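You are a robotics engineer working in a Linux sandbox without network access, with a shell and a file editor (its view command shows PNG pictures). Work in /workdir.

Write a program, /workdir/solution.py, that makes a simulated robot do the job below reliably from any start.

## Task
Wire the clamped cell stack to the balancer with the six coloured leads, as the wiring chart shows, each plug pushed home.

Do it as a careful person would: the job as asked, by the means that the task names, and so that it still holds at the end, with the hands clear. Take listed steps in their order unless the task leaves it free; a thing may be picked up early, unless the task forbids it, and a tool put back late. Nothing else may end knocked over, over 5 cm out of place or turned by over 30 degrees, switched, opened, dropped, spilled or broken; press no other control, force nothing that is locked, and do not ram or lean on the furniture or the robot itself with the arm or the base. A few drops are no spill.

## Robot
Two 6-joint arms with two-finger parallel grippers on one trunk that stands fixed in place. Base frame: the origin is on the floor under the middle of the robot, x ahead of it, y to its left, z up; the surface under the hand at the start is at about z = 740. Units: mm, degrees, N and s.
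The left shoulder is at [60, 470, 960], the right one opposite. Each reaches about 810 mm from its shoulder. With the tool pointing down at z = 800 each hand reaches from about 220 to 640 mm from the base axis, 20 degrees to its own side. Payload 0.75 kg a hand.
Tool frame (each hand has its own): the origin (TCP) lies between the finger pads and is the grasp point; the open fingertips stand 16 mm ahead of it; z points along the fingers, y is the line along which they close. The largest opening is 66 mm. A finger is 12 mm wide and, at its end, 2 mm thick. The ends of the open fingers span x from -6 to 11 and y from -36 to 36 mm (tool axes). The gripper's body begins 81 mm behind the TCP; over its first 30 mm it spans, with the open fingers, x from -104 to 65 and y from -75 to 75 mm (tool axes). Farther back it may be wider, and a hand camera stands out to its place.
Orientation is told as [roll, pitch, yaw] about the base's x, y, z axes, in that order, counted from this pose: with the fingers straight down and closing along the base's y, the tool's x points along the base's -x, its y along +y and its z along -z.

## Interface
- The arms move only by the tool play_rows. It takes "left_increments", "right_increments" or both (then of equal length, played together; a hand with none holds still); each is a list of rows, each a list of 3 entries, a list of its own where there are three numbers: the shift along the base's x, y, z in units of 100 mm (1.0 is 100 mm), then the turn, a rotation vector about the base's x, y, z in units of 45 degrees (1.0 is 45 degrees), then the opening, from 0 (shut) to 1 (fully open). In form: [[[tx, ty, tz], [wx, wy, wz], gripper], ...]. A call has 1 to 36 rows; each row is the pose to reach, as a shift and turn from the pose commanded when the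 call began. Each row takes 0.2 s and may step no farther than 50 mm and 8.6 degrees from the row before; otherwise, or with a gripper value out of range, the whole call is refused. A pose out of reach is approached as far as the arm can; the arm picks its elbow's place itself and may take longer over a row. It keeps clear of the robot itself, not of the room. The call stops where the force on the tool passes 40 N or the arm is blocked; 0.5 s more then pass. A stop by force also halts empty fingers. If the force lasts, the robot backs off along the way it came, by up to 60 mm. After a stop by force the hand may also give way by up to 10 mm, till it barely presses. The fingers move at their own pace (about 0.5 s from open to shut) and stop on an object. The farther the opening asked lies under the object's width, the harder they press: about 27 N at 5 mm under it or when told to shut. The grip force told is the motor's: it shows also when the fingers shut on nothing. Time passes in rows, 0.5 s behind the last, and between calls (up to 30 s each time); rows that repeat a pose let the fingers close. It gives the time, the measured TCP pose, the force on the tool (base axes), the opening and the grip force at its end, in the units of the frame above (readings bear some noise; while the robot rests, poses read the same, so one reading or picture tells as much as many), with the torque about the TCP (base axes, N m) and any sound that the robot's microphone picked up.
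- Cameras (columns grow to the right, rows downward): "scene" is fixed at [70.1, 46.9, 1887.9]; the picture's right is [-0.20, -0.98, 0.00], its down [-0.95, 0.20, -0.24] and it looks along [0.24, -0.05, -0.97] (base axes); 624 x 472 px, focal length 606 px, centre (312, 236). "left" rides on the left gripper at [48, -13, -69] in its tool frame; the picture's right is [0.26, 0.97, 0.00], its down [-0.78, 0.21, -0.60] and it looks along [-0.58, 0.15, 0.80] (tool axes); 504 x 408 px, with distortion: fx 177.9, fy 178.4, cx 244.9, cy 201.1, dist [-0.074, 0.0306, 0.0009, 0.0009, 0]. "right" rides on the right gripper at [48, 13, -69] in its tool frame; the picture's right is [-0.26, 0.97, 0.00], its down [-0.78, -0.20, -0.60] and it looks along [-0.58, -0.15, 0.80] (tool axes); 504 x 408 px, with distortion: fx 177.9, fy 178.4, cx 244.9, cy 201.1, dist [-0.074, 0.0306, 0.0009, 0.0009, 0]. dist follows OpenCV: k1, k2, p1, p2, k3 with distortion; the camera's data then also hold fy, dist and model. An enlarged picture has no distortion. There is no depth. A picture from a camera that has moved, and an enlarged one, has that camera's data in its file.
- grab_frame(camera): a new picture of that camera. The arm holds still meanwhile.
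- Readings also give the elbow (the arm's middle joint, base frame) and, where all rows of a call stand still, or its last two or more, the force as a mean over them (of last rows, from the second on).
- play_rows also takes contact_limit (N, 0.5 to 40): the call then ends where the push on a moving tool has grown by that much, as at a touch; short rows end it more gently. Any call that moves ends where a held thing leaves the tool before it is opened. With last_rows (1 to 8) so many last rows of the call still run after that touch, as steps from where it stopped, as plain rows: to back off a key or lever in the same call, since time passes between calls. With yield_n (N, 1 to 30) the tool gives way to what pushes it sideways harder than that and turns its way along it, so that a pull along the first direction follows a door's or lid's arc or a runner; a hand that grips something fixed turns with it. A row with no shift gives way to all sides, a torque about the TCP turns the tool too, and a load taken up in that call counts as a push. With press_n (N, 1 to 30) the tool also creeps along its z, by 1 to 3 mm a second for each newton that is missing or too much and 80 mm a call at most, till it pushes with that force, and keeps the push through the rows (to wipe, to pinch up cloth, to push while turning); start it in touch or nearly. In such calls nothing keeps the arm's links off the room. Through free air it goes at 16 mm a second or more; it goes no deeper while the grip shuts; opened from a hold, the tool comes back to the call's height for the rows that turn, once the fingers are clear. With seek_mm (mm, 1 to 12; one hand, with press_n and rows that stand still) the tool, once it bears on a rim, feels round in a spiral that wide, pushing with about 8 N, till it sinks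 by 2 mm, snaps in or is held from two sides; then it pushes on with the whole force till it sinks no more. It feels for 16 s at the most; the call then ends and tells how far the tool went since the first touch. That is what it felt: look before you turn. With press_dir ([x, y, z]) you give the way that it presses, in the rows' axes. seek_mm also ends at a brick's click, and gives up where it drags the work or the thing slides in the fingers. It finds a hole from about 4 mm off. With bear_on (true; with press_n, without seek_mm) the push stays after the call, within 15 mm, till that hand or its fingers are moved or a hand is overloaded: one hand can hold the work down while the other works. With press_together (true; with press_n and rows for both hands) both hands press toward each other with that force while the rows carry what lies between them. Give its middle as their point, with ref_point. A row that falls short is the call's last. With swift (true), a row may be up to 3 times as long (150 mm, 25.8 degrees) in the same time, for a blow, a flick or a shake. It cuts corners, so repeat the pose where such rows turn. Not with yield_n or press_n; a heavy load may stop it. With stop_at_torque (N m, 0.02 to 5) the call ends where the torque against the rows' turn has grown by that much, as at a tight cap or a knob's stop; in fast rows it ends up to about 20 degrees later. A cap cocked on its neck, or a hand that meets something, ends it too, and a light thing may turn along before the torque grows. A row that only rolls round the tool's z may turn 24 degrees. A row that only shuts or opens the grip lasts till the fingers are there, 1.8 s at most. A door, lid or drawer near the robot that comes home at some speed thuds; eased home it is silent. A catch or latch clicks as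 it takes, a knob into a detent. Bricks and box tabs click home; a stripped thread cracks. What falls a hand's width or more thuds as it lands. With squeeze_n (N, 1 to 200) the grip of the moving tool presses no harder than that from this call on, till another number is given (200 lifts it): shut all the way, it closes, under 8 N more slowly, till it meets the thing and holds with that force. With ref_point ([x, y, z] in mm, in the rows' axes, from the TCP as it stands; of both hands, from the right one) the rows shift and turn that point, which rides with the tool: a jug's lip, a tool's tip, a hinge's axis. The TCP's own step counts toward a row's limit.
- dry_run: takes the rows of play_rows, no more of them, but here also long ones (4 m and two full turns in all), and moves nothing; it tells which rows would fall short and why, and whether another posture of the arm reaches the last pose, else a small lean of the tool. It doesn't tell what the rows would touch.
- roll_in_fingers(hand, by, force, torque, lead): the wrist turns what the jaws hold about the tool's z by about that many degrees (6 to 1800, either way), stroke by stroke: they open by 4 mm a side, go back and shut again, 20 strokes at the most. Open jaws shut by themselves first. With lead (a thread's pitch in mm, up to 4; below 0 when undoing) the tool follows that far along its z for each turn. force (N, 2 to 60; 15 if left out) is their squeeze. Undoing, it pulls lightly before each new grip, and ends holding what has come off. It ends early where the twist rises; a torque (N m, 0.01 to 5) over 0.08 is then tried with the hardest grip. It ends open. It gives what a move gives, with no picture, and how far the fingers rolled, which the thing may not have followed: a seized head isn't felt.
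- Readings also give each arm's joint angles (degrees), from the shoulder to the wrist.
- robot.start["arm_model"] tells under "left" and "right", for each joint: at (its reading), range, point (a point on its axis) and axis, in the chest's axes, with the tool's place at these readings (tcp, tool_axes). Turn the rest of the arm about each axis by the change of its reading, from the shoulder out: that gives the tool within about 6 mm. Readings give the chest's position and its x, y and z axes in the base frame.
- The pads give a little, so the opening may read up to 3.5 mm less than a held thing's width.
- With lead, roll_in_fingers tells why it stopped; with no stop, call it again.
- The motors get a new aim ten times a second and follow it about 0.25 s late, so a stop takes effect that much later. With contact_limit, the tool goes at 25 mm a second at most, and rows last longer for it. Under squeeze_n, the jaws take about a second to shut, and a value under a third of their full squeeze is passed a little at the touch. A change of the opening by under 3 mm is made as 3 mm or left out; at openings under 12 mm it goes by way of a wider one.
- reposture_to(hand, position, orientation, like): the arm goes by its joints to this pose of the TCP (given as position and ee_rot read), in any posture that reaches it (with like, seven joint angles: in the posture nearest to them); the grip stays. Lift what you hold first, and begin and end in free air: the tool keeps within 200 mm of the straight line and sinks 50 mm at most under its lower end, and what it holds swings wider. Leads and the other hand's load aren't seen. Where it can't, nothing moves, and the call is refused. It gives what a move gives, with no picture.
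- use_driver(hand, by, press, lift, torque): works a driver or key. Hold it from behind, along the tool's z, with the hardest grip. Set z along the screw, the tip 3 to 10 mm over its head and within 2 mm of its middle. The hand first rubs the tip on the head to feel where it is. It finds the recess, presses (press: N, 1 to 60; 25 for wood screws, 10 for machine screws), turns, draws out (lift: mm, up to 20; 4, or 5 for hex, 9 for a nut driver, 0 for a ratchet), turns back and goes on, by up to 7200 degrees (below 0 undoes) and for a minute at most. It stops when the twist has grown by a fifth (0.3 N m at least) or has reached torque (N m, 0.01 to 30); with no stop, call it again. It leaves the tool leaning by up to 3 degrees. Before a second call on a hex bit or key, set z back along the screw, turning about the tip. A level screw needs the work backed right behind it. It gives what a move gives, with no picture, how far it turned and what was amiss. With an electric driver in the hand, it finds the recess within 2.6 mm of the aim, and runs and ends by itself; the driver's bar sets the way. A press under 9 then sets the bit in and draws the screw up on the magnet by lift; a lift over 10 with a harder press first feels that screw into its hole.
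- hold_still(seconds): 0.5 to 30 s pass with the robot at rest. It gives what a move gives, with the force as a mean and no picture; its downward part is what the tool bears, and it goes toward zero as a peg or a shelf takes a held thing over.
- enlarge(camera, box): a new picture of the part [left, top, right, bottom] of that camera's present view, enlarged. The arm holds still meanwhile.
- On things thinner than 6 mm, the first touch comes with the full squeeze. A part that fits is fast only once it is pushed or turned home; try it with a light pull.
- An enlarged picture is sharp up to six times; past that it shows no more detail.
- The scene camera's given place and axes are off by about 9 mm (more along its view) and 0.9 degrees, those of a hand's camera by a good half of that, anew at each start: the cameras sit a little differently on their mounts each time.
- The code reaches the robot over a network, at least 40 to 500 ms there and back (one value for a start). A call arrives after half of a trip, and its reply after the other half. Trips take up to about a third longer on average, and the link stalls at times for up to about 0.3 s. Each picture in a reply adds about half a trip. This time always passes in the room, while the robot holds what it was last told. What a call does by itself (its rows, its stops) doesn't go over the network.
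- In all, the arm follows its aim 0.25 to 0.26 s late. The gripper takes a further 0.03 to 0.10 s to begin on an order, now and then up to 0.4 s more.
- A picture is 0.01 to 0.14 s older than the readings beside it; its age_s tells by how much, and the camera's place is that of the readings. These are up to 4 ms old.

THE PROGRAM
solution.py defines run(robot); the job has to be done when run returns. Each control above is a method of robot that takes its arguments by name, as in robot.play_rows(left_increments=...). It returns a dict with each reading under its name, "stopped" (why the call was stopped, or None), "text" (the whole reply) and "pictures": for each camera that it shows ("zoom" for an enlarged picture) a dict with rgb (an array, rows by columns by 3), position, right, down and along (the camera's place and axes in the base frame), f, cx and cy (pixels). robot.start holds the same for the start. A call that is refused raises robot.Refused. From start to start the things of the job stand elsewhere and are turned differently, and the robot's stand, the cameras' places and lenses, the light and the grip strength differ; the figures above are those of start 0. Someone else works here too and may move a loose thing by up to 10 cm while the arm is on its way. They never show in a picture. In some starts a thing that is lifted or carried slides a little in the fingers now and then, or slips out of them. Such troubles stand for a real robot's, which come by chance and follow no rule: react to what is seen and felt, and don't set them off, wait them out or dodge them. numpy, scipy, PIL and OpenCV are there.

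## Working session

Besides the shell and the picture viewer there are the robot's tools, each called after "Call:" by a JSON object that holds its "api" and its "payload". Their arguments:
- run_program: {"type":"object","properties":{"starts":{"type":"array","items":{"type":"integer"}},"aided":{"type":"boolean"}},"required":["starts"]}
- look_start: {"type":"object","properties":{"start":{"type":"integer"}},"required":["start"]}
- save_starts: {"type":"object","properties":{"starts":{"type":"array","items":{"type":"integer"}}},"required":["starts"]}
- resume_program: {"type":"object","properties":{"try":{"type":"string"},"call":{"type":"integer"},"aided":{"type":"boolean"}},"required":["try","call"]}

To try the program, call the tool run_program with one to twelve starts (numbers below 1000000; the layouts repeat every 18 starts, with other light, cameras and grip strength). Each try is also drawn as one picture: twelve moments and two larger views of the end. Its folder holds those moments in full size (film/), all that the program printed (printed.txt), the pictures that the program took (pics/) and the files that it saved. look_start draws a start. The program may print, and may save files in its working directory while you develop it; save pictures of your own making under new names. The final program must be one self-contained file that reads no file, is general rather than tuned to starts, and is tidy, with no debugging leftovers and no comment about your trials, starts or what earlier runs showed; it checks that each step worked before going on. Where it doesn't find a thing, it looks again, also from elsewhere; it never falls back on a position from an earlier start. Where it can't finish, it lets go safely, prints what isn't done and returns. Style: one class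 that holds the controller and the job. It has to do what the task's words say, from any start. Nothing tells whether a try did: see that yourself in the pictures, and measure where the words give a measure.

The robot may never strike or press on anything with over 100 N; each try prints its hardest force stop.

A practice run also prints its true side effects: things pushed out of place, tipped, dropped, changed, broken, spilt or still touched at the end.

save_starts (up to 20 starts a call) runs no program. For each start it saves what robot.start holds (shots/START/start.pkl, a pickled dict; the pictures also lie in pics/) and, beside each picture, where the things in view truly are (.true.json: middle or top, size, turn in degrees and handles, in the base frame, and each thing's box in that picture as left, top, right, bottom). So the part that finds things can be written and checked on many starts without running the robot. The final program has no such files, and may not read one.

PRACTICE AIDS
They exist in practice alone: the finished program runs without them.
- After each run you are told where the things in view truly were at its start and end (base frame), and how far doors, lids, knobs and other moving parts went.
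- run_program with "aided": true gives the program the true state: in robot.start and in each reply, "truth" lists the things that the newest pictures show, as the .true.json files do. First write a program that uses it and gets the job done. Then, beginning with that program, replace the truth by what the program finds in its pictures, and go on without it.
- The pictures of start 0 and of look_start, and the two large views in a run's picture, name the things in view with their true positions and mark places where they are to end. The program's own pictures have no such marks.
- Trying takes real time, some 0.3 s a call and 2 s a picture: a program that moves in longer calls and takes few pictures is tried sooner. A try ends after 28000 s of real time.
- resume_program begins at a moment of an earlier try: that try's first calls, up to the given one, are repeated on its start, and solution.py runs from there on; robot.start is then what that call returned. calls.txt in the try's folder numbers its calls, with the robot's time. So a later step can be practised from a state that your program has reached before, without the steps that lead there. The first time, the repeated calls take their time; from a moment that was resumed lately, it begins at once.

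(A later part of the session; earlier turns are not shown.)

```bash
cd /workdir; cat src/c_*.py src/e_*.py
```

```text
def tint_maps(view, grey):
    """Adds to a view its brightness and, for each tint, how surely a pixel has it."""
    view.smooth = cv2.GaussianBlur(view.image, (0, 0), 0.7)
    logs = np.log(view.smooth / np.float32(grey) + 0.04)
    view.light = logs[..., 1]
    chroma = logs[..., ::2] - logs[..., 1:2]
    distances = []
    for tint, least, most in TINTS.values():
        tint = np.float32(tint)
        share = np.clip(chroma @ tint / (tint @ tint), least, most)
        distances.append(((chroma - share[..., None] * tint) ** 2).sum(2))
    likely = np.exp((np.min(distances, 0) - distances) / (2 * 0.06 ** 2))
    view.tint = dict(zip(TINTS, np.float32(likely / likely.sum(0))))
    bright = np.clip((view.light + 0.3) / 0.2, 0, 1)
    view.tint['white'] = view.tint['neutral'] * bright
    view.tint['black'] = view.tint['neutral'] * (1 - bright) + view.tint['mat'] * np.clip((-1 - view.light) / 0.3, 0, 1)
    view.tint['dark'] = (view.tint['neutral'] + view.tint['mat']) * np.clip((-0.55 - view.light) / 0.25, 0, 1)


def plug_parts():
    """Corner points of the plug's convex parts: pin, body and strain relief."""
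    circle = np.array([heading(a) for a in range(0, 360, 15)])
    pin, relief = (np.vstack([r * circle + z * Z for r, z in rings])
                   for rings in (((1.95, PLUG_FACE), (1.95, 30), (1, PLUG_TIP)), ((4.5, -PLUG_FACE), (2.8, PLUG_TAIL))))
    ball = np.array([unit(v) for v in itertools.product(range(-3, 4), repeat=3) if 3 in np.abs(v)])
    core = np.array([PLUG_HALF, PLUG_HALF, PLUG_FACE]) - PLUG_BEVEL
    return pin, PLUG_BEVEL * ball + np.where(ball < 0, -1, 1) * core, relief


PLUG_PARTS = plug_parts()


def plug_outline(view, pose):
    """Points of the plug's outline in its own frame, their outward normals in the picture, and which are the pin's."""
    hulls = []
    for part in PLUG_PARTS:
        pixels = np.float32(project(view, apply(pose, part)))
        order = cv2.convexHull(pixels, returnPoints=False)[:, 0]
        hulls.append((part[order], pixels[order]))
    scale = view.focal / apart(pose, view.camera)
    points, normals, on_pin = [], [], []
    for k, (corners, pixels) in enumerate(hulls):
        corners, pixels = np.vstack([corners, corners[:1]]), np.vstack([pixels, pixels[:1]])
        length = np.r_[0, np.cumsum(np.linalg.norm(np.diff(pixels, axis=0), axis=1))]
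        for mark in np.arange(0, length[-1], scale * (0.6 if k == 0 else 0.9)):
            i = np.searchsorted(length, mark, 'right') - 1
            share = (mark - length[i]) / (length[i + 1] - length[i])
            point, pixel = (a[i] + share * (a[i + 1] - a[i]) for a in (corners, pixels))
            covered = any(cv2.pointPolygonTest(other, (float(pixel[0]), float(pixel[1])), True) > -0.7 * scale
                          for j, (_, other) in enumerate(hulls) if j != k)
            if not covered and point[2] > PLUG_TAIL + 0.5:
                edge = unit(pixels[i + 1] - pixels[i])
                points.append(point)
                normals.append((edge[1], -edge[0]))
                on_pin.append(k == 0)
    return np.array(points), np.array(normals), np.array(on_pin), scale


def edge_evidence(view, colour, inner, outer, on_pin):
    """How well pairs of pixels, just inside and outside the outline, fit a plug of that colour."""
    own = view.tint['neutral' if colour in ('black', 'white') else colour]
    inside, outside = (np.where(on_pin, sample(view.tint['brass'], p), sample(own, p)) for p in (inner, outer))
    rise = np.clip((sample(view.light, outer) - sample(view.light, inner)) / 0.4, -1, 1)
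    evidence = inside * (1 - outside * (1 - 0.45 * np.abs(rise)))
    if colour == 'black':
        evidence = np.where(on_pin, evidence, np.maximum(0.4 * evidence, rise * sample(view.tint['dark'], inner)))
    return evidence * visible(view, outer)


def search_plug(view, colour, guess, spread, trials):
    """How well, and by which move of about that spread, the guessed plug's outline can be put on the picture."""
    points, normals, on_pin, scale = plug_outline(view, guess)
    points, normals, on_pin = points[::2], normals[::2], on_pin[::2]
    random, best = np.random.default_rng(0), np.zeros(6)
    for width, gap in ((1.2, 1.8), (0.5, 1.3), (0.2, 0.9)):
        moves = np.vstack([best, best + random.normal(size=(trials, 6)) * spread * width])
        moved = points @ Rotation.from_rotvec(moves[:, :3], degrees=True).as_matrix().transpose(0, 2, 1)
        pixels = project(view, apply(guess, moved + moves[:, None, 3:]))
        step = normals * np.where(on_pin, min(gap, 1.3), gap)[:, None] * scale
        score = edge_evidence(view, colour, pixels - step, pixels + step, on_pin).mean(1)
        score -= 0.002 * ((moves / spread) ** 2).sum(1)
        best = moves[np.argmax(score)]
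    return score.max(), best


def plug_edges(view, colour, pose, span, sharp):
    """Where the plug's edges lie within span of its outline at that pose: by their colours, or sharply by the slope."""
    points, normals, on_pin, scale = plug_outline(view, pose)
    offsets = np.linspace(-1, 1, 33)[:, None] * max(span, 1.3 / scale)
    pixels = project(view, apply(pose, points))
    lines, step = pixels + offsets[..., None] * scale * normals, normals * max(0.5 * scale, 1.1)
    evidence = edge_evidence(view, colour, lines - step, lines + step, on_pin)
    belief = evidence.max(0)
    weights = belief * (belief > 0.2) / max(0.4, 0.8 / scale)
    if sharp:
        evidence = np.linalg.norm(sample(view.smooth, lines + 0.6 * normals) - sample(view.smooth, lines - 0.6 * normals), axis=2)
        weights = np.clip(evidence.max(0) / 12, 0, 1) * (belief > 0.1) / max(0.09, 0.4 / scale)
    crest = np.maximum(evidence - 0.7 * evidence.max(0), 1e-9) * np.exp(-0.5 * (offsets / offsets[-1]) ** 2)
    edges = pixels + ((crest * offsets).sum(0) / crest.sum(0) * scale)[:, None] * normals
    shown = visible(view, pixels)
    seen = [(belief[part & shown] > 0.3).sum() / max((part & shown).sum(), 0.3 * part.sum(), 1) for part in (~on_pin, on_pin)]
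    return points, edges, normals * (weights / scale)[:, None], seen


def fit_plug(view, colour, guess, spread, reach=1.0, trials=600):
    """Fits the plug's outline to a view.

    spread is the expected error of the guess (three turns, three shifts, in the plug's frame); the search goes
    reach times as far. Gives the pose, the shares of the body's and the pin's outline that were seen, and the
    share of the edges that it matches closely.
    """
    spread = np.array(spread, float)
    best = search_plug(view, colour, guess, spread * reach, trials)[1]
    for span, sharp in ((2.0, False), (1.2, False), (0.8, False), (0.7, True), (0.5, True), (0.4, True), (0.4, True)):
        points, edges, gauges, (body, pin) = plug_edges(view, colour, guess @ nudge(best), span, sharp)

        def residual(v):
            errors = ((project(view, apply(guess @ nudge(v), points)) - edges) * gauges).sum(1)
            return np.r_[np.sign(errors) * np.sqrt(np.log1p(errors ** 2)), v / spread]
        best = least_squares(residual, best, x_scale=spread, max_nfev=8).x
    used = gauges.any(1)
    match = np.exp(-residual(best)[:-6][used] ** 2).sum() / max(used.sum(), 1)
    return SimpleNamespace(pose=guess @ nudge(best), body=body, pin=pin, match=match)


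def plug_templates(angle):
    """Top-view filters (1 mm a pixel) for a plug's own colour and for its brass pin."""
    x, y = np.mgrid[-35:36, -35:36]
    along, across = x * heading(angle)[0] + y * heading(angle)[1], np.abs(y * heading(angle)[0] - x * heading(angle)[1])

    def zone(first, last, near, far):
        inside = (along > first) & (along < last) & (across >= near) & (across < far)
        return np.float32(inside / inside.sum())
    body = (0.8 * zone(-14, 14, 0, 5) + 0.2 * zone(-27, -17, 0, 2.5) - 0.4 * zone(-14, 14, 10, 13)
            - 0.5 * zone(21, 31, 0, 7) - 0.3 * zone(-30, -22, 7.5, 11))
    return body, zone(19, 30, 0, 2) - zone(19, 30, 4, 7)


def spot_plugs(view, colour, plane, size):
    """Likely poses of plugs of a colour that lie in the x-y plane of a pose, within size of its origin."""
    x, y = np.mgrid[-size:size + 1, -size:size + 1]
    places = np.stack([x, y, 0 * x], -1)
    pixels = project(view, apply(plane, places))
    own, brass = (sample(view.tint[name], pixels) * np.float32(visible(view, pixels)) for name in (colour, 'brass'))
    seeds = (cv2.blur(own, (9, 9)) > 0.75) & ndimage.maximum_filter(cv2.blur(brass, (3, 3)) > 0.5, 61)
    angles, poses = np.arange(0, 360, 10), []
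    templates = [plug_templates(angle) for angle in angles] if seeds.any() else []
    for extent in ndimage.find_objects(ndimage.label(ndimage.maximum_filter(seeds, 15))[0]):
        window = tuple(slice(max(part.start - 30, 0), part.stop + 30) for part in extent)
        scores = np.array([cv2.filter2D(own[window], -1, body, borderType=cv2.BORDER_CONSTANT)
                           + 0.6 * np.minimum(cv2.filter2D(brass[window], -1, pin, borderType=cv2.BORDER_CONSTANT), 0.6)
                           for body, pin in templates])
        score = scores.max(0) * seeds[window]
        while score.max() > 0.7:
            i, j = np.unravel_index(score.argmax(), score.shape)
            poses.append((score.max(), frame(heading(angles[scores[:, i, j].argmax()]), Z, places[window][i, j])))
            score[segment_distance(places[window], *apply(poses[-1][1], [-22 * Z, 16 * Z])) < 10] = 0
    return [plane @ pose for _, pose in sorted(poses, key=lambda item: -item[0])[:5]]


def drop_background(view, background):
    """Takes out of a view's tints all that an earlier view from the same place showed as well."""
    pixels = np.dstack(np.indices(view.light.shape)[::-1])
    rays = np.dstack([(pixels - view.centre) / view.focal, np.ones(view.light.shape)])
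    before, near = sample(background.smooth, project(background, apply(view.camera, 400 * rays))), np.ones((3, 3), np.uint8)
    change = np.maximum(view.smooth - cv2.dilate(before, near), cv2.erode(before, near) - view.smooth).max(2)
    new = cv2.dilate(cv2.morphologyEx(np.uint8(change > 9), cv2.MORPH_OPEN, near), near, iterations=3)
    view.tint = {name: tint * new for name, tint in view.tint.items()}


def find_hanging_plug(view, colour, guess, size):
    """Pose of the plug that a view shows hanging within size of the guess, however it is tilted; or None."""
    eye, spread, guesses = view.camera[:3, 3], np.array([4, 12, 15, 9, 1.5, 2.5]), [guess]
    for flat in spot_plugs(view, colour, frame(eye - guess[:3, 3], Z, guess[:3, 3]), size):
        guesses += [rigid(flat[:3, :3], eye + scale * (flat[:3, 3] - eye)) @ spin(1, pitch)
                    for pitch, scale in itertools.product((0, -25, 25, -50, 50), (0.87, 1, 1.15))]
    rough = [(*search_plug(view, colour, pose, spread, 300), pose) for pose in guesses if pose[2, 2] < 0]
    fits = [fit_plug(view, colour, pose @ nudge(move), 2 * spread, 0.3)
            for _, move, pose in sorted(rough, key=lambda item: -item[0])[:6]]
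    fits = [fit for fit in fits if fit.body > 0.6 and fit.pin > 0.5 and fit.match > 0.4 and fit.pose[2, 2] < -0.2]
    return max(fits, key=lambda fit: fit.match * (2 * fit.body + fit.pin)).pose if fits else None


def silhouette(view, solids, margin):
    """Mask of the pixels that these convex solids cover, widened by a margin in pixels."""
    covered = np.zeros(view.image.shape[:2], np.uint8)
    for corners in solids:
        pixels = np.clip(project(view, corners), -2e4, 2e4)
        cv2.fillConvexPoly(covered, cv2.convexHull(np.round(pixels).astype(np.int32)), 1)
    return cv2.distanceTransform(1 - covered, cv2.DIST_L2, 3) <= margin


    # ---- finding the plugs ----

    def loose_count(self, colour):
        return 2 - sum(name in self.plugged for name in WIRING[colour])

    def note_plugs(self, view, middle, size):
        """Updates the lying plugs from what a view shows of the table, in a square around middle."""
        boxes = [apply(self.panel[key], list(itertools.product(*zip((*panel.low, -panel.height), (*panel.high, 0)))))
                 for key, panel in PANELS.items()]
        view.free &= ~silhouette(view, boxes, 1)
        for colour in WIRING:
            found = []
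            plane = shift((middle[0], middle[1], self.table + PLUG_HALF))
            for guess in spot_plugs(view, colour, plane, size) if self.loose_count(colour) else ():
                fit = fit_plug(view, colour, guess, (4, 3, 5, 1.2, 1.5, 1.5))
                if fit.body > 0.7 and fit.pin > 0.55 and all(apart(fit.pose, plug.pose) > 9 for plug in found):
                    pose = frame(fit.pose[:3, 2] * [1, 1, 0], Z, fit.pose[:3, 3])
                    found.append(SimpleNamespace(colour=colour, pose=pose, litter=self.litter(view, pose)))
            for old in self.lying[colour]:
                around = apply(old.pose, [(0, y, z) for y in (-12, 12) for z in (-20, 0, 35)])
                in_sight = visible(view, project(view, around)).all() and np.abs(around - middle)[:, :2].max() < size
                if not in_sight and all(apart(old.pose, plug.pose) > 12 for plug in found):
                    found.append(old)
            self.lying[colour] = found[:self.loose_count(colour)]

    def litter(self, view, pose):
        """Places on the table around a plug, 2 mm apart, where something else lies."""
        places = apply(pose, [(2 - PLUG_HALF, y, z) for y in range(-22, 23, 2) for z in range(-40, 50, 2)])
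        pixels = project(view, places)
        scale = view.focal / np.linalg.norm(pose[:3, 3] - view.camera[:3, 3])
        own = silhouette(view, [apply(pose, part) for part in PLUG_PARTS], 2 + scale)
        bare = np.where(own | ~view.free, np.float32(1), view.tint['mat'])
        return places[sample(bare, pixels[None])[0] < 0.4]

    def search(self, colours, places):
        """Looks at the table from above, place by place, till all loose plugs of these colours are known."""
        for place, lean in places:
            if all(len(self.lying[colour]) >= self.loose_count(colour) for colour in colours):
                return True
            target = np.array([place[0], place[1], self.table])
            hand = 'left' if target[1] > self.panel['stack'][1, 3] else 'right'
            self.park(OTHER[hand])
            view = self.look_from_above(hand, target, 320, 1.9, lean)
            if view:
                self.note_plugs(view, target, 260)
        return all(len(self.lying[colour]) >= self.loose_count(colour) for colour in colours)

    def survey_places(self, side):
        """Places to look at on one side of the table, each with the camera's lean: first plainly, then askew."""
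        offsets = {1: ((-70, 300), (-100, 110), (70, 330), (90, 130)),
                   -1: ((-70, -470), (-110, -260), (-130, -60), (70, -470), (110, -130))}[side]
        return [(self.panel['stack'][:2, 3] + offset, np.array(lean))
                for lean in ((0, 0, 0), (-0.4, 0.3 * side, 0)) for offset in offsets]
```

```bash
cd /workdir; cat src/d_*.py
```

```text
class Wirer:
    """Drives the two arms and does the wiring job."""

    def __init__(self, robot):
        self.robot = robot
        self.reading = robot.start
        self.lens = {hand: robot.start['pictures'][hand] for hand in SIDE}
        self.opening = {hand: FULL_OPENING for hand in SIDE}
        self.offsets = {hand: np.zeros(6) for hand in SIDE}
        self.mount = {hand: camera_mount(hand) for hand in SIDE}
        self.grey = {}
        self.panel = {}
        self.table = TABLE_HEIGHT
        self.lying = {colour: [] for colour in WIRING}
        self.plugged = {}
        self.misses = []
        self.tried = {name: [] for name in SOCKETS}
        self.snapped = False
        self.felt_nothing = False
        self.held = {hand: None for hand in SIDE}

    # ---- state ----

    def read_joints(self, hand, pose=None):
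        """Joint angles as the motors tell them, for the tool pose that they report."""
        told = np.delete(np.array(self.reading[hand + '_joint angles'], float), 2)
        if pose is None:
            turn = Rotation.from_euler('xyz', self.reading[hand + '_ee_rot'], degrees=True).as_matrix()
            pose = rigid(turn @ np.diag([-1.0, 1, -1]), self.reading[hand + '_position'])
        q = backward(hand, pose)
        return q if q is not None and np.abs(q - told).max() < 3 else told

    def joints(self, hand):
        return self.read_joints(hand) + self.offsets[hand]

    def tool(self, hand):
        return forward(hand, self.joints(hand))

    def force(self, hand):
        return np.array(self.reading[hand + '_force'], float)

    def socket(self, name):
        panel, point = SOCKETS[name]
        return apply(self.panel[panel], point)

    def clearance(self, hand, q, opening, loose=(), load=None):
        """Least gap between the arm and the room; the fingertips may come down to the table."""
        centres, radii = arm_spheres(hand, q, opening)
        if load:
            centres = np.vstack([centres, apply(forward(hand, q) @ load.pose, [PLUG_TAIL * Z, PLUG_TIP * Z])])
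            radii = np.r_[radii, 8, 8]
        gaps = [centres[:, 2] - self.table + 12 * (radii < 8), box_distance(centres, (-300, -700, 0), (165, 700, 845))]
        for key, pose in self.panel.items():
            panel = PANELS[key]
            gaps.append(box_distance(apply(inverse(pose), centres), (*panel.low, -200), (*panel.high, 0))
                        + 4 * (radii < 8))
        if 'stack' in self.panel:
            local = apply(inverse(self.panel['stack']), centres)
            gaps += [box_distance(local, (215, -340, -200), (600, 250, 230)), 300 - local[:, 0],
                     box_distance(local, (-60, 530, -200), (600, 900, 0))]
        for name in self.plugged:
            foot = self.socket(name)
            gaps.append(np.minimum(segment_distance(centres, foot, foot + 26 * Z) - 8,
                                   segment_distance(centres, foot, foot + 46 * Z) - 3))
        for plug in loose:
            gaps.append(segment_distance(centres, *apply(plug, [-12 * Z, 12 * Z])) - PLUG_HALF + 6 * (radii < 5))
        return (np.min(gaps, axis=0) - radii).min()

    # ---- motion ----

    def play(self, moves, **options):
        """Plays rows of (shift in mm, turn in degrees) for one hand or both; tells whether they ran to their end."""
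        for hand, rows in moves.items():
            grip = float(np.clip(self.opening[hand] / FULL_OPENING, 0, 1))
            options[hand + '_increments'] = [[[float(v) / 100 for v in step], [float(v) / 45 for v in turn], grip]
                                             for step, turn in rows]
        self.reading = self.robot.play_rows(**options)
        self.snapped |= 'snap' in self.reading['text']
        return not self.reading['stopped']

    def follow(self, paths, speed):
        """Moves each of these hands through a dense list of joint angles that begins where its arm is."""
        progress = {}
        for hand, path in paths.items():
            poses = [forward(hand, q - self.offsets[hand]) for q in path]
            costs = [max(apart(a, b) / speed, np.linalg.norm(turn_between(a, b)) / min(speed / 2, 7), np.abs(r - q).max() / 9, 1e-6)
                     for a, b, q, r in zip(poses, poses[1:], path, path[1:])]
            progress[hand] = np.r_[0, np.cumsum(costs)]
        count, poses = int(np.ceil(max((marks[-1] for marks in progress.values()), default=0))), {}
        for hand, path in paths.items():
            marks = np.linspace(0, progress[hand][-1], count + 1)
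            poses[hand] = [forward(hand, q - self.offsets[hand]) for q in
                           np.array([np.interp(marks, progress[hand], column) for column in np.transpose(path)]).T]
        for first in range(0, count, 24):
            if not self.play({hand: [(pose[:3, 3] - way[first][:3, 3], turn_between(way[first], pose))
                                     for pose in way[first + 1:first + 25]] for hand, way in poses.items()}):
                return False
        return True

    def stretch(self, hand, a, b):
        """Joint angles from a to b: the wrist turns evenly while the fingers keep to a straight line."""
        start, end = forward(hand, a)[:3, 3], forward(hand, b)[:3, 3]
        count = int(max(np.linalg.norm(end - start) / 15, np.abs(b - a).max() / 6)) + 1
        path = []
        for share in np.linspace(0, 1, count + 1)[1:]:
            q = a + share * (b - a)
            pose = forward(hand, q)
            miss = start + share * (end - start) - pose[:3, 3]
            slopes = np.array([forward(hand, q + step)[:3, 3] - pose[:3, 3] for step in np.eye(6)[:3]]).T
            q[:3] += np.linalg.solve(slopes.T @ slopes + 0.3 * np.eye(3), slopes.T @ miss)
            path.append(q)
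        return path

    def path_through(self, hand, keys):
        path = [self.joints(hand)]
        for q in keys:
            path += self.stretch(hand, path[-1], q)
        return path

    def raised(self, hand, q, height):
        """Joint angles with the fingers at least that high, the wrist as it is."""
        goal = forward(hand, q)[:3, 3]
        goal[2] = max(goal[2], height)
        fit = least_squares(lambda v: np.r_[forward(hand, np.r_[v, q[3:]])[:3, 3] - goal, 0.05 * (v - q[:3])],
                            np.clip(q[:3], JOINT_RANGE[:3, 0] + 6, JOINT_RANGE[:3, 1] - 6),
                            bounds=(JOINT_RANGE[:3, 0] + 5, JOINT_RANGE[:3, 1] - 5))
        return np.r_[fit.x, q[3:]]

    def path_clearance(self, hand, path):
        """Least gap along a path, where it is tighter than at its ends."""
        opening = max(self.reading[hand + '_opening'], self.opening[hand])
        other = arm_spheres(OTHER[hand], self.joints(OTHER[hand]), self.reading[OTHER[hand] + '_opening'])
        gaps = np.array([min(self.clearance(hand, q, opening, load=self.held[hand]),
                             spheres_distance(arm_spheres(hand, q, opening), other)) for q in path])
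        steps = np.arange(len(path))
        allowed = np.minimum(np.minimum(gaps[0] - 2 + 3 * steps, gaps[-1] - 2 + 3 * steps[::-1]), 25)
        return min((gaps - allowed).min(), min(joint_margin(q) for q in path[1:]) + 6)

    def travel(self, hand, goal, speed=40):
        """Goes to these joint angles, over the top of whatever is in the way; tells whether the hand got there."""
        if goal is None:
            return False
        careful = self.plugged and apart(self.tool(hand), forward(hand, goal)) > 50
        for heights in ((OVER_CABLES, 320) if careful else (0, 80, 140, 200, OVER_CABLES, 320), (OVER_CABLES, 320)):
            here, best = self.joints(hand), None
            for height in heights:
                path = self.path_through(hand, [self.raised(hand, q, self.table + height) for q in (here, goal) if height] + [goal])
                gap = self.path_clearance(hand, path)
                if best is None or gap > best[0]:
                    best = gap, path
                if gap >= 0:
                    break
            if self.follow({hand: best[1]}, speed):
                return True
            if self.held[hand]:
                self.step(hand, 30 * Z)
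            else:
                self.back_out(hand)
        return False

    def back_out(self, hand):
        """Draws the empty hand up, too gently to pull a plug, and turns its fingers down so that cables slide off."""
        for attempt in range(8):
            pose, turn = self.tool(hand), np.zeros(3)
            rise = self.table + OVER_CABLES - pose[2, 3]
            if rise < 10 and attempt > 1:
                return
            if attempt:
                top = pose[:3, 3] + max(rise + 25, 25) * Z
                down, outward = 0.7 * (attempt > 3) * heading(100 * attempt) - Z, heading(bearing(top - shoulder(hand)))
                goals = [frame(down + lean * outward, pose[:3, 0], top) for lean in (0, 0.2, 0.4, 0.7, 1)]
                turn = turn_between(pose, next((goal for goal in goals if joint_margin(backward(hand, goal)) > 8), pose))
            count = int(max(min(rise / 3.2, 24), np.linalg.norm(turn) / 5, 2))
            self.play({hand: [(np.zeros(3), turn * k / count) for k in range(1, count + 1)]}, press_n=4, press_dir=[0, 0, 1])

    def step(self, hand, by, turn=(0, 0, 0), speed=10, **options):
        """A short straight move of the commanded pose."""
        count = int(max(np.linalg.norm(by) / speed, np.linalg.norm(turn) / 4)) + 1
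        return self.play({hand: [(np.multiply(by, k / count), np.multiply(turn, k / count))
                                 for k in range(1, count + 1)]}, **options)

    def settle(self, hand, goal, tolerance):
        """Takes out what the soft joints left of the way to a pose; tells whether the hand is near it."""
        pose = self.tool(hand)
        miss, turn = goal[:3, 3] - pose[:3, 3], turn_between(pose, goal)
        if np.linalg.norm(miss) > 60 or np.linalg.norm(turn) > 30:
            return False
        return (np.linalg.norm(miss) < tolerance and np.linalg.norm(turn) < tolerance / 2) or self.step(hand, miss, turn)

    def go(self, hand, pose, tolerance=4, speed=40):
        """Travels to a tool pose and settles there; tells whether the hand got there."""
        return self.travel(hand, backward(hand, pose), speed) and self.settle(hand, pose, tolerance)

    def approach(self, hand, point, goal, axis, stages, tolerance):
        """Brings a point of the hand along an axis to each of these distances from the goal.

        The arm only advances and the wrist corrects sideways, so that the big joints never reverse in their play.
        """
        for count, distance in enumerate(list(stages) + [stages[-1]] * 6):
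            pose = self.tool(hand)
            error = goal - apply(pose, point)
            ahead = error @ axis - distance
            miss = error - (error @ axis) * axis
            if count >= len(stages) and np.linalg.norm(miss) < tolerance and ahead < 1:
                return True
            wrist = apply(pose, -WRIST_LENGTH * Z)
            lever = apply(pose, point) - wrist
            slide = miss - axis * (miss @ lever) / (axis @ lever)
            turn = np.cross(lever, slide) / (lever @ lever)
            advance = axis * max(ahead - slide @ axis, 0) if ahead > 0.7 else 0
            if not self.step(hand, advance + np.cross(turn, pose[:3, 3] - wrist), np.degrees(turn), speed=8):
                return False
        return True

    def wait(self, seconds):
        self.reading = self.robot.hold_still(seconds=seconds)

    def set_opening(self, hand, opening):
        self.opening[hand] = opening
        self.play({hand: [STILL] * 2})

    def park(self, hand):
        pose = frame(-Z, -X, (290, 440 * SIDE[hand], self.table + 290))
        if np.linalg.norm(self.tool(hand)[:3, 3] - pose[:3, 3]) > 40:
            self.travel(hand, backward(hand, pose))

    # ---- looking ----

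    def look(self, hand, target, zoom):
        """An enlarged picture around a point, with the camera's calibrated pose."""
        lens = self.lens[hand]
        size = np.array(lens['rgb'].shape[1::-1])
        p = apply(inverse(self.tool(hand) @ self.mount[hand]), target)
        ray = p[:2] / max(p[2], 1)
        bend = 1 + np.polyval([lens['dist'][1], lens['dist'][0], 0], ray @ ray) if 'dist' in lens else 1
        half = size / 2 / zoom
        middle = np.clip(ray * bend * lens['f'] + [lens['cx'], lens['cy']], half, size - half)
        box = [float(v) for v in np.r_[middle - half, middle + half]]
        picture = self.robot.enlarge(camera=hand, box=box)['pictures']['zoom']
        told = frame(picture['along'], picture['right'], picture['position'])
        q = self.read_joints(hand, told @ inverse(camera_mount(hand)))
        view = SimpleNamespace(hand=hand, q=q, image=np.float32(picture['rgb']), focal=picture['f'],
                               centre=np.array([picture['cx'], picture['cy']]) - 0.5)
        view.free = finger_mask(view, self.mount[hand], self.reading[hand + '_opening'])
        self.place_camera(view)
        if hand in self.grey:
            tint_maps(view, self.grey[hand])
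        return view

    def place_camera(self, view):
        view.tool = forward(view.hand, view.q + self.offsets[view.hand])
        view.camera = view.tool @ self.mount[view.hand]
        view.to_camera = inverse(view.camera)

    def viewpoint(self, hand, target, direction, distance, roll, sight=(-0.16, 0, 1)):
        """Tool pose whose camera sees the target from that direction, along the tool's line of sight."""
        camera = frame(-np.asarray(direction), heading(180 + roll), target + distance * unit(direction))
        return camera @ inverse(frame(sight, X, self.mount[hand][:3, 3]))

    def look_from_above(self, hand, target, distance, zoom, lean=np.zeros(3)):
        """Brings the camera over a point, as nearly from above as the arm allows, and looks; None if it cannot."""
        inward = unit((shoulder(hand) - target) * [1, 1, 0])
        here, options = self.joints(hand), []
        for tilt, roll in itertools.product((0, 0.2, 0.4, 0.7, 1.0), (0, -30, 30, -60, 60, -90, 90)):
            q = backward(hand, self.viewpoint(hand, target, Z + lean + tilt * inward, distance, roll))
            if joint_margin(q) > 8 and self.clearance(hand, q, 0) > 25:
                low = max(self.table + OVER_CABLES - 30 - forward(hand, q)[2, 3], 0) * bool(self.plugged)
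                options.append((100 * tilt + abs(roll) / 3 + np.abs(q - here).max() / 10 + low, q))
        if not options:
            return None
        self.opening[hand] = 0
        self.travel(hand, min(options, key=lambda option: option[0])[1])
        return self.look(hand, target, zoom)

    # ---- calibration ----

    def find_panels(self):
        """First sight of the stack and the balancer; gives the views that showed them."""
        views = []
        for key, middle in (('balancer', (440, -190)), ('stack', (440, 10))):
            for dx, dy, lean in ((0, 0, 0), (0, -70, 0), (0, 70, 0), (0, 0, -0.3), (60, -100, -0.3), (-60, 100, 0.2)):
                guess = shift((middle[0] + dx, middle[1] + dy, self.table + PANELS[key].height))
                view = self.look_from_above('right', guess[:3, 3], 350, 1.8, lean * X)
                found = view and find_panel(view, key, guess, 130)
                if found and len(found[1]) >= 5:
                    self.panel[key] = shift((*found[0][:2, 3], guess[2, 3]))
                    views.append(view)
                    break
            else:
                raise RuntimeError('the %s was not found' % key)
        return views

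    def calibration_poses(self, hand, target, count, random):
        """Varied arm postures that show the target, in a short order."""
        poses = []
        while len(poses) < count:
            pose = self.viewpoint(hand, target, Z + np.r_[random.uniform(-0.9, 0.9, 2), 0], random.uniform(170, 320),
                                  random.uniform(-90, 90) - 30 * SIDE[hand], (-0.2, random.uniform(-0.5, 0.5), 1))
            q = backward(hand, pose)
            if joint_margin(q) > 10 and self.clearance(hand, q, 0) > 55:
                poses.append(q)
        order = [self.joints(hand)]
        while poses:
            order.append(poses.pop(int(np.argmin([np.abs(q - order[-1]).max() for q in poses]))))
        return order[1:]

    def adjust(self, sightings):
        """Fits joint offsets, camera mounts and panel poses to all the discs seen."""
        spread = np.r_[np.tile([1, 0.5, 0.5, 2.5, 2, 4, 0.35, 0.35, 0.35, 4, 4, 8], 2), np.tile([100, 100, 5, 5], 2)]
        anchors = [np.r_[self.panel[key][:2, 3], TABLE_HEIGHT + PANELS[key].height] for key in PANELS]

        def install(v):
            for hand, part in zip(SIDE, v[:24].reshape(2, 12)):
                self.offsets[hand], self.mount[hand] = part[:6], camera_mount(hand) @ nudge(part[6:])
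            for key, anchor, part in zip(PANELS, anchors, v[24:].reshape(2, 4)):
                self.panel[key] = shift(anchor + part[:3]) @ spin(2, part[3])

        def residual(v):
            install(v)
            errors = [v / spread]
            for view, key, points, pixels, weights in sightings:
                self.place_camera(view)
                errors.append(weights @ (project(view, apply(self.panel[key], points)) - pixels).ravel())
            return np.concatenate(errors)

        install(least_squares(residual, np.zeros(32), x_scale=spread, loss='soft_l1', f_scale=3, max_nfev=12).x)
        self.table = np.mean([self.panel[key][2, 3] - PANELS[key].height for key in PANELS])

    def sight_panels(self, view, span):
        """What a view tells of the panels, weighted by the unsteadiness of the arm's readings."""
        self.place_camera(view)
        sightings = []
        for key, pose in self.panel.items():
            found = visible(view, project(view, pose[:3, 3])) and find_panel(view, key, pose, span)
            if not found or (span > 20 and len(found[1]) < 5):
                continue
            seen = apply(view.to_camera @ found[0], found[1])
            jitter = np.array([(project(view, apply(view.camera @ nudge(step), seen))
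                                - project(view, apply(view.camera, seen))).ravel()
                               for step in np.diag([0.07] * 3 + [0.3] * 3)]).T
            weights = np.linalg.inv(np.linalg.cholesky(jitter @ jitter.T + 0.01 * np.eye(len(jitter))))
            sightings.append((view, key, found[1], found[2], weights))
        return sightings

    def calibrate(self):
        """Learns where the hands and their cameras truly are, from views of the socket panels."""
        self.park('left')
        views, random = self.find_panels(), np.random.default_rng(0)
        sightings = [s for view in views for s in self.sight_panels(view, 30)]
        for hand, targets in (('right', ('balancer', 'stack')), ('left', ('stack', 'stack'))):
            self.opening[hand], good = 0, 0
            for target in targets * 3:
                for q in self.calibration_poses(hand, self.panel[target][:3, 3], 7, random):
                    self.travel(hand, q)
                    views.append(self.look(hand, self.panel[target][:3, 3], 2.2))
                    new = self.sight_panels(views[-1], 60 if good < 4 else 20)
                    sightings += new
                    good += bool(new)
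                    if new and good in (1, 2, 4, 7):
                        self.adjust(sightings)
                if good >= 11:
                    break
            if good < 7:
                raise RuntimeError('the %s camera could not be calibrated' % hand)
            self.park(hand)
        self.adjust(sightings)
        sightings = [s for view in views for s in self.sight_panels(view, 10)]
        self.adjust(sightings)
        top = apply(self.panel['stack'], [[(x, y, 0) for x in range(-40, 40, 4)] for y in range(-60, 60, 4)])
        for hand in SIDE:
            self.grey[hand] = np.median([np.median(sample(view.image, project(view, top)), (0, 1))
                                         for view, key, *_ in sightings if (view.hand, key) == (hand, 'stack')], 0)
```

```bash
cd /workdir; cat src/f_*.py
```

```text
    # ---- taking a plug ----

    def reach_cost(self, hand, poses, opening, loose=()):
        """How awkward these tool poses are for the arm; infinite where it cannot or must not take them."""
        cost = 0
        for pose in poses:
            q = backward(hand, pose)
            margin = joint_margin(q)
            gap = self.clearance(hand, q, opening, loose) if margin > 3 else 0
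            if gap < 1.5:
                return np.inf
            cost = max(cost, 40 / margin + 12 / gap)
        return cost

    def grasp_cost(self, hand, plug, grip, opening):
        """Cost of a grasp on the table, by the arm's posture and by what lies in the fingers' way."""
        pose = plug.pose @ grip
        others = [other.pose for plugs in self.lying.values() for other in plugs if other is not plug]
        cost = self.reach_cost(hand, (pose, pose @ shift(-HOVER * Z)), opening, others)
        for height, weight in ((3, 2.0), (11, 0.4)):
            x, y, z = apply(inverse(pose), plug.litter.reshape(-1, 3) + height * Z).T
            back = np.maximum(17.5 - z, 0)
            cost += weight * np.sum((z < 19) & (np.abs(y) < opening / 2 + 4) & (x > -4 - 0.4 * back) & (x < 9.5 + 0.2 * back))
        return cost + sum(10 + 30 * (np.linalg.norm(turn_between(pose, missed)) < 12)
                          for missed in self.misses if apart(pose, missed) < 20)

    def ways(self, colour):
        """All ways to take a plug from the table, the cheapest first; a grip that cannot insert costs more."""
        ways = []
        for hand in SIDE:
            grips = [(abs(station) / 2 + 44 - lean, grip_pose(lean, station, 4))
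                     for lean, station in itertools.product((44, 40), (0, 3, -4))]
            grips = [(cost + self.insertion(hand, socket_of(colour, hand), inverse(grip))[0], grip) for cost, grip in grips]
            grips += [(45 + abs(station) / 2, grip_pose(lean, station - 3 * facing, 4.5, facing))
                      for lean, station, facing in itertools.product((0, -25, 25, 40), (0, -8, 8), (1, -1))]
            ways += [SimpleNamespace(hand=hand, cost=cost + 24 / (opening - 16), grip=grip, opening=opening)
                     for (cost, grip), opening in itertools.product(grips, (28, 22, 19))]
        return sorted(ways, key=lambda way: way.cost)

    def plan(self, plugs, ways, limit=np.inf):
        """The cheapest of these ways for one of these plugs, or None."""
        best = None
        for way, plug in itertools.product(ways, plugs):
            if way.cost >= limit:
                break
            cost = way.cost + self.grasp_cost(way.hand, plug, way.grip, way.opening)
            if cost < limit:
                best, limit = SimpleNamespace(**{**vars(way), 'cost': cost, 'plug': plug}), cost
        return best

    def aim(self, plan, ways):
        """Hovers over the planned plug and plans anew from close by; None if that plan no longer holds."""
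        hand, colour = plan.hand, plan.plug.colour
        self.park(OTHER[hand])
        for _ in range(3):
            hover, known = plan.plug.pose @ plan.grip @ shift(-HOVER * Z), plan.plug
            self.opening[hand] = plan.opening
            if not self.go(hand, hover):
                break
            self.note_plugs(self.look(hand, apply(known.pose, 4 * Z), 2), known.pose[:3, 3], 130)
            self.lying[colour] = [plug for plug in self.lying[colour] if plug is not known]
            near = [plug for plug in self.lying[colour] if apart(plug.pose, known.pose) < 12]
            plan = self.plan(near[:1], [way for way in ways if way.hand == hand])
            if plan is None:
                break
            wanted = plan.plug.pose @ plan.grip @ shift(-HOVER * Z)
            if apart(hover, wanted) < 22 and np.linalg.norm(turn_between(hover, wanted)) < 15:
                return plan
        self.misses.append(hover @ shift(HOVER * Z))
        return None

    def close_on(self, hand, pose, spare):
        """Goes from hovering to a grasp pose and shuts the fingers; tells whether they met a plug's body.

        spare is how much else they may take with it.
        """
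        if (self.settle(hand, pose @ shift(-(HOVER - 12) * Z), 2)
                and self.approach(hand, 14 * Z, apply(pose, 14 * Z), pose[:3, 2], (24, 12, 5, 0), 1.0)):
            opening = self.opening[hand]
            self.set_opening(hand, 0)
            self.felt_nothing = self.reading[hand + '_opening'] < BODY_WIDTH / 2
            if -1.6 < self.reading[hand + '_opening'] - BODY_WIDTH < 1.6 + spare:
                return True
            self.set_opening(hand, opening)
        self.step(hand, -HOVER * pose[:3, 2], speed=15)
        return False

    def grasp(self, hand, colour, plug, grip, spare=0):
        """Takes hold of a plug that is in that pose; tells whether the hand has it."""
        if self.close_on(hand, plug @ grip, spare):
            self.held[hand] = SimpleNamespace(colour=colour, pose=inverse(grip))
            self.held[hand].pose[[0, 2], 3] = (inverse(self.tool(hand)) @ plug)[[0, 2], 3]
        return self.holds(hand)

    def pick(self, plan):
        """Takes the plug from the table and lifts it; tells whether the hand has it."""
        hand, plug = plan.hand, plan.plug
        self.opening[hand] = plan.opening
        self.misses.append(plug.pose @ plan.grip)
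        if not self.grasp(hand, plug.colour, plug.pose, plan.grip):
            return False
        self.lying[plug.colour] = []
        self.step(hand, 70 * Z, speed=12)
        self.check_hold(hand)
        return self.holds(hand)

    def holds(self, hand):
        """Whether the fingers still have some part of the lead between them."""
        if self.reading[hand + '_opening'] < 1:
            self.held[hand] = None
        return self.held[hand] is not None

    def check_hold(self, hand, view=None):
        """Sees how the plug sits in the fingers now; tells whether that could be made out."""
        load = self.held[hand]
        if self.holds(hand):
            view = view or self.look(hand, apply(self.tool(hand) @ load.pose, 12 * Z), 3)
            for reach in (0.4, 1, 2.5):
                fit = fit_plug(view, load.colour, view.tool @ load.pose, (1.2, 6, 1, 4, 0.7, 4), reach)
                if fit.pin > 0.55 and fit.match > 0.45 and fit.body * fit.match > 0.23:
                    load.pose = inverse(view.tool) @ fit.pose
                    return True
        return False

    def let_go(self, hand, opening, distance=HOVER):
        """Opens the fingers and draws them back."""
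        self.held[hand] = None
        self.set_opening(hand, opening)
        self.step(hand, -distance * self.tool(hand)[:3, 2], speed=12)

    # ---- taking the plug that hangs from the other hand ----

    def hoist_postures(self, hand, end):
        """Ways to hold a lead up so that its far plug hangs at that point, as (cost, joint angles), the best first.

        An upright plug is tipped with its tail toward the other arm, where its cable already is.
        """
        load, here, options = self.held[hand], self.joints(hand), []
        outward, upright = bearing(end - shoulder(hand)), (self.tool(hand) @ load.pose)[2, 2] < -0.8
        for yaw, pitch, roll in itertools.product(range(-45, 46, 15), (-0.9, -0.5, -0.2, 0.1, 0.4), range(-120, 121, 20)):
            pose = frame(heading(outward + yaw) + pitch * Z, -Z, (0, 0, 0)) @ spin(2, roll)
            plug = pose @ load.pose
            if -0.8 < plug[2, 2] < 0.3:
                cable = hanging_cable(plug)
                q = backward(hand, shift(end - cable[-1]) @ pose)
                if joint_margin(q) > 4 and cable_gap(hand, pose, cable) > 10:
                    wrong_way = 20 * upright * max(0.6 - plug[1, 2] * SIDE[hand], 0)
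                    options.append((60 / joint_margin(q) + 3 * abs(plug[2, 2]) + np.abs(q - here).max() / 40 + wrong_way, q))
        return sorted(options, key=lambda option: option[0])

    def hoist_path(self, hand, postures, through=()):
        """Path to the best of these postures on which the hanging cable keeps off the hand."""
        paths = []
        for cost, q in postures[:12]:
            path = self.path_through(hand, [*through, q])
            poses = [forward(hand, q) for q in path[3::2]]
            gaps = [cable_gap(hand, pose, hanging_cable(pose @ self.held[hand].pose)) for pose in poses]
            rises = [-(pose @ self.held[hand].pose)[2, 2] for pose in [self.tool(hand)] + poses]
            paths.append((cost - min(gaps + [0]) + 50 * max(max(rises) - max(rises[0], 0.8), 0), path))
        return min(paths, key=lambda option: option[0], default=(0, [self.joints(hand)]))[1]

    def level_posture(self, hand, point):
        """Cost and joint angles that hold the plug at a point, its cable rising clear of the hand."""
        options = [(np.inf, None)]
        for rise, yaw in itertools.product((90, 70, 50, 30, 10), range(-60, 61, 15)):
            ahead, c, s = heading(bearing(point - shoulder(hand)) + yaw), np.cos(np.radians(rise)), np.sin(np.radians(rise))
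            pose = frame(-c * ahead - s * Z, c * Z - s * ahead, point) @ inverse(self.held[hand].pose)
            cost = self.reach_cost(hand, [pose], 45)
            if cost < np.inf:
                cost += (90 - rise) / 20 + abs(yaw) / 30 + np.abs(backward(hand, pose) - self.joints(hand)).max() / 60
                options.append((cost, backward(hand, pose)))
        return min(options, key=lambda option: option[0])

    def catch_pose(self, hand, plug, avoid=()):
        """Cost and pose, with x toward the hand, of a hanging plug as that hand had best take it."""
        options, tail = [(np.inf, None)], apply(plug, PLUG_TAIL * Z)
        for yaw in range(-75, 76, 15):
            pose = frame(plug[:3, 2], heading(bearing(shoulder(hand) - plug[:3, 3]) + yaw), plug[:3, 3])
            grasp = pose @ AIR_GRIP
            cost = self.reach_cost(hand, [grasp @ shift(-d * Z) for d in (-5, HOVER + 20)], 45)
            if cost < np.inf:
                cost += max(2 - cable_gap(hand, grasp, [tail, tail + 400 * Z]), 0) / 1.5 + abs(yaw) / 40
                cost += 6 * abs((pose[:3, 0] @ plug[:3, 0]) * (pose[:3, 0] @ plug[:3, 1]))
                cost += sum(60 * max(other[:3, 0] @ pose[:3, 0] - 0.6, 0) for other in avoid)
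                options.append((cost + np.linalg.norm(turn_between(self.tool(hand), grasp)) / 15, pose))
        return min(options, key=lambda option: option[0])

    def meeting_point(self, holder):
        """Where a lead's end can hang for the other hand to take, with the holder's postures for it."""
        options = []
        for side, height in itertools.product(range(-50, 151, 50), (250, 280)):
            end = np.array([self.panel['stack'][0, 3] - 95, side * SIDE[holder], self.table + height])
            postures = self.hoist_postures(holder, end)
            if postures:
                options.append((postures[0][0] + self.catch_pose(OTHER[holder], frame(-Z, X, end))[0] - height / 30, end, postures))
        return min(options, key=lambda option: option[0], default=(0, end, []))[1:]

    def hoist(self, hand, over):
        """Lifts the held lead clear of the table, over that point; tells whether the hand still has it."""
        for height in (200, 170, 130, 80):
            postures = self.hoist_postures(hand, np.r_[over[:2], self.table + height])
            if postures:
                self.follow({hand: self.hoist_path(hand, postures, [self.raised(hand, self.joints(hand), self.table + 220)])}, 25)
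                break
        return self.holds(hand)

    def offer(self, hand):
        """Holds the hanging lead where the other hand can take its end."""
        self.park(OTHER[hand])
        self.follow({hand: self.hoist_path(hand, self.meeting_point(hand)[1])}, 20)

    def spot_hanging(self, hand, sides):
        """Looks for the hanging plug from a new side, with the lead first lifted for a picture of the background."""
        holder = OTHER[hand]
        load, low = self.held[holder], self.joints(holder)
        guess = frame(-Z, X, hanging_cable(self.tool(holder) @ load.pose)[-1])
        side = self.catch_pose(hand, guess, sides)[1]
        if side is None:
            return None
        sides.append(side)
        self.follow({holder: self.path_through(holder, [self.raised(holder, low, self.tool(holder)[2, 3] + 80)])}, 20)
        self.opening[hand] = 45
        self.travel(hand, backward(hand, side @ AIR_GRIP @ shift(-(HOVER + 60) * Z)))
        self.wait(1)
        background = self.look(hand, guess[:3, 3], 1.8)
        self.follow({holder: self.path_through(holder, [low])}, 10)
        self.wait(2)
        view = self.look(hand, guess[:3, 3], 1.8)
        drop_background(view, background)
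        return find_hanging_plug(view, load.colour, guess, 110)

    def take_hanging(self, hand, plug):
        """Closes in on a hanging plug that was seen in that pose and takes it; tells whether the hand has it well."""
        colour, missed = self.held[OTHER[hand]].colour, []
        for _ in range(8):
            goal = None if plug is None else self.catch_pose(hand, plug, missed[-1:])[1]
            if goal is None or not self.holds(OTHER[hand]):
                break
            hover = goal @ AIR_GRIP @ shift(-HOVER * Z)
            if apart(hover, self.tool(hand)) > 14 or np.linalg.norm(turn_between(hover, self.tool(hand))) > 8:
                self.go(hand, hover, 8)
            elif self.grasp(hand, colour, goal, AIR_GRIP):
                if (self.check_hold(hand) and self.well_held(hand)) or not self.holds(OTHER[hand]):
                    return True
                self.let_go(hand, 45)
                self.wait(3)
            else:
                missed.append(goal)
            plug = find_hanging_plug(self.look(hand, plug[:3, 3], 2.4), colour, plug, 50)
        return False

    def face_cable(self, hand):
        """Draws back with the caught plug's tail tipped away from the hand, so that the cable cannot get round it."""
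        load, back = self.held[hand], unit(self.tool(hand)[:3, 2] * [-1, -1, 0])
        middle = apply(self.tool(hand), load.pose[:3, 3]) + 30 * Z
        for distance, lean in itertools.product((80, 40, 0), (0.35, 0.2, 0)):
            pose = frame(lean * back - Z, back, middle + distance * back) @ inverse(load.pose)
            if self.reach_cost(hand, [pose], 45) < np.inf:
                self.follow({hand: self.path_through(hand, [backward(hand, pose)])}, TETHERED_SPEED)
                break

    def catch(self, hand):
        """Takes the plug that hangs from the other hand; tells whether this hand has it."""
        sides = []
        for _ in range(4):
            if self.holds(OTHER[hand]) and self.take_hanging(hand, self.spot_hanging(hand, sides)):
                self.face_cable(hand)
                return True
        return False

    def lay_down(self, hand):
        """Lays the held lead on the hand's side of the table, or before the panels if its other end is plugged in."""
        self.park(OTHER[hand])
        load, options = self.held[hand], []
        tethered = self.loose_count(load.colour) < 2
        places = itertools.product((-150,), (40, 100)) if tethered else itertools.product((-60, 0), (290, 360, 430))
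        others = [plug.pose for plugs in self.lying.values() for plug in plugs]
        for (x, y), azimuth, roll in itertools.product(places, range(120, 241, 20), range(0, 360, 90)):
            place = self.panel['stack'][:3, 3] * [1, 1, 0] + (x, y * SIDE[hand] - 100, self.table + PLUG_HALF + 8)
            pose = frame(heading(azimuth), Z, place) @ spin(2, roll) @ inverse(load.pose)
            cost = self.reach_cost(hand, (pose, shift(HOVER * Z) @ pose), 28, others) + abs(azimuth - 180) / 20
            options.append((cost + sum(max(90 - apart(pose, other), 0) / 10 for other in others), pose))
        cost, pose = min(options, key=lambda option: option[0])
        if not tethered:
            self.hoist(hand, pose[:3, 3] + 100 * X)
        if cost < np.inf and self.go(hand, shift(HOVER * Z) @ pose, speed=TETHERED_SPEED if tethered else 20):
            self.step(hand, -HOVER * Z, contact_limit=10)
        self.let_go(hand, 28)
        self.back_out(hand)
        self.park(hand)
```

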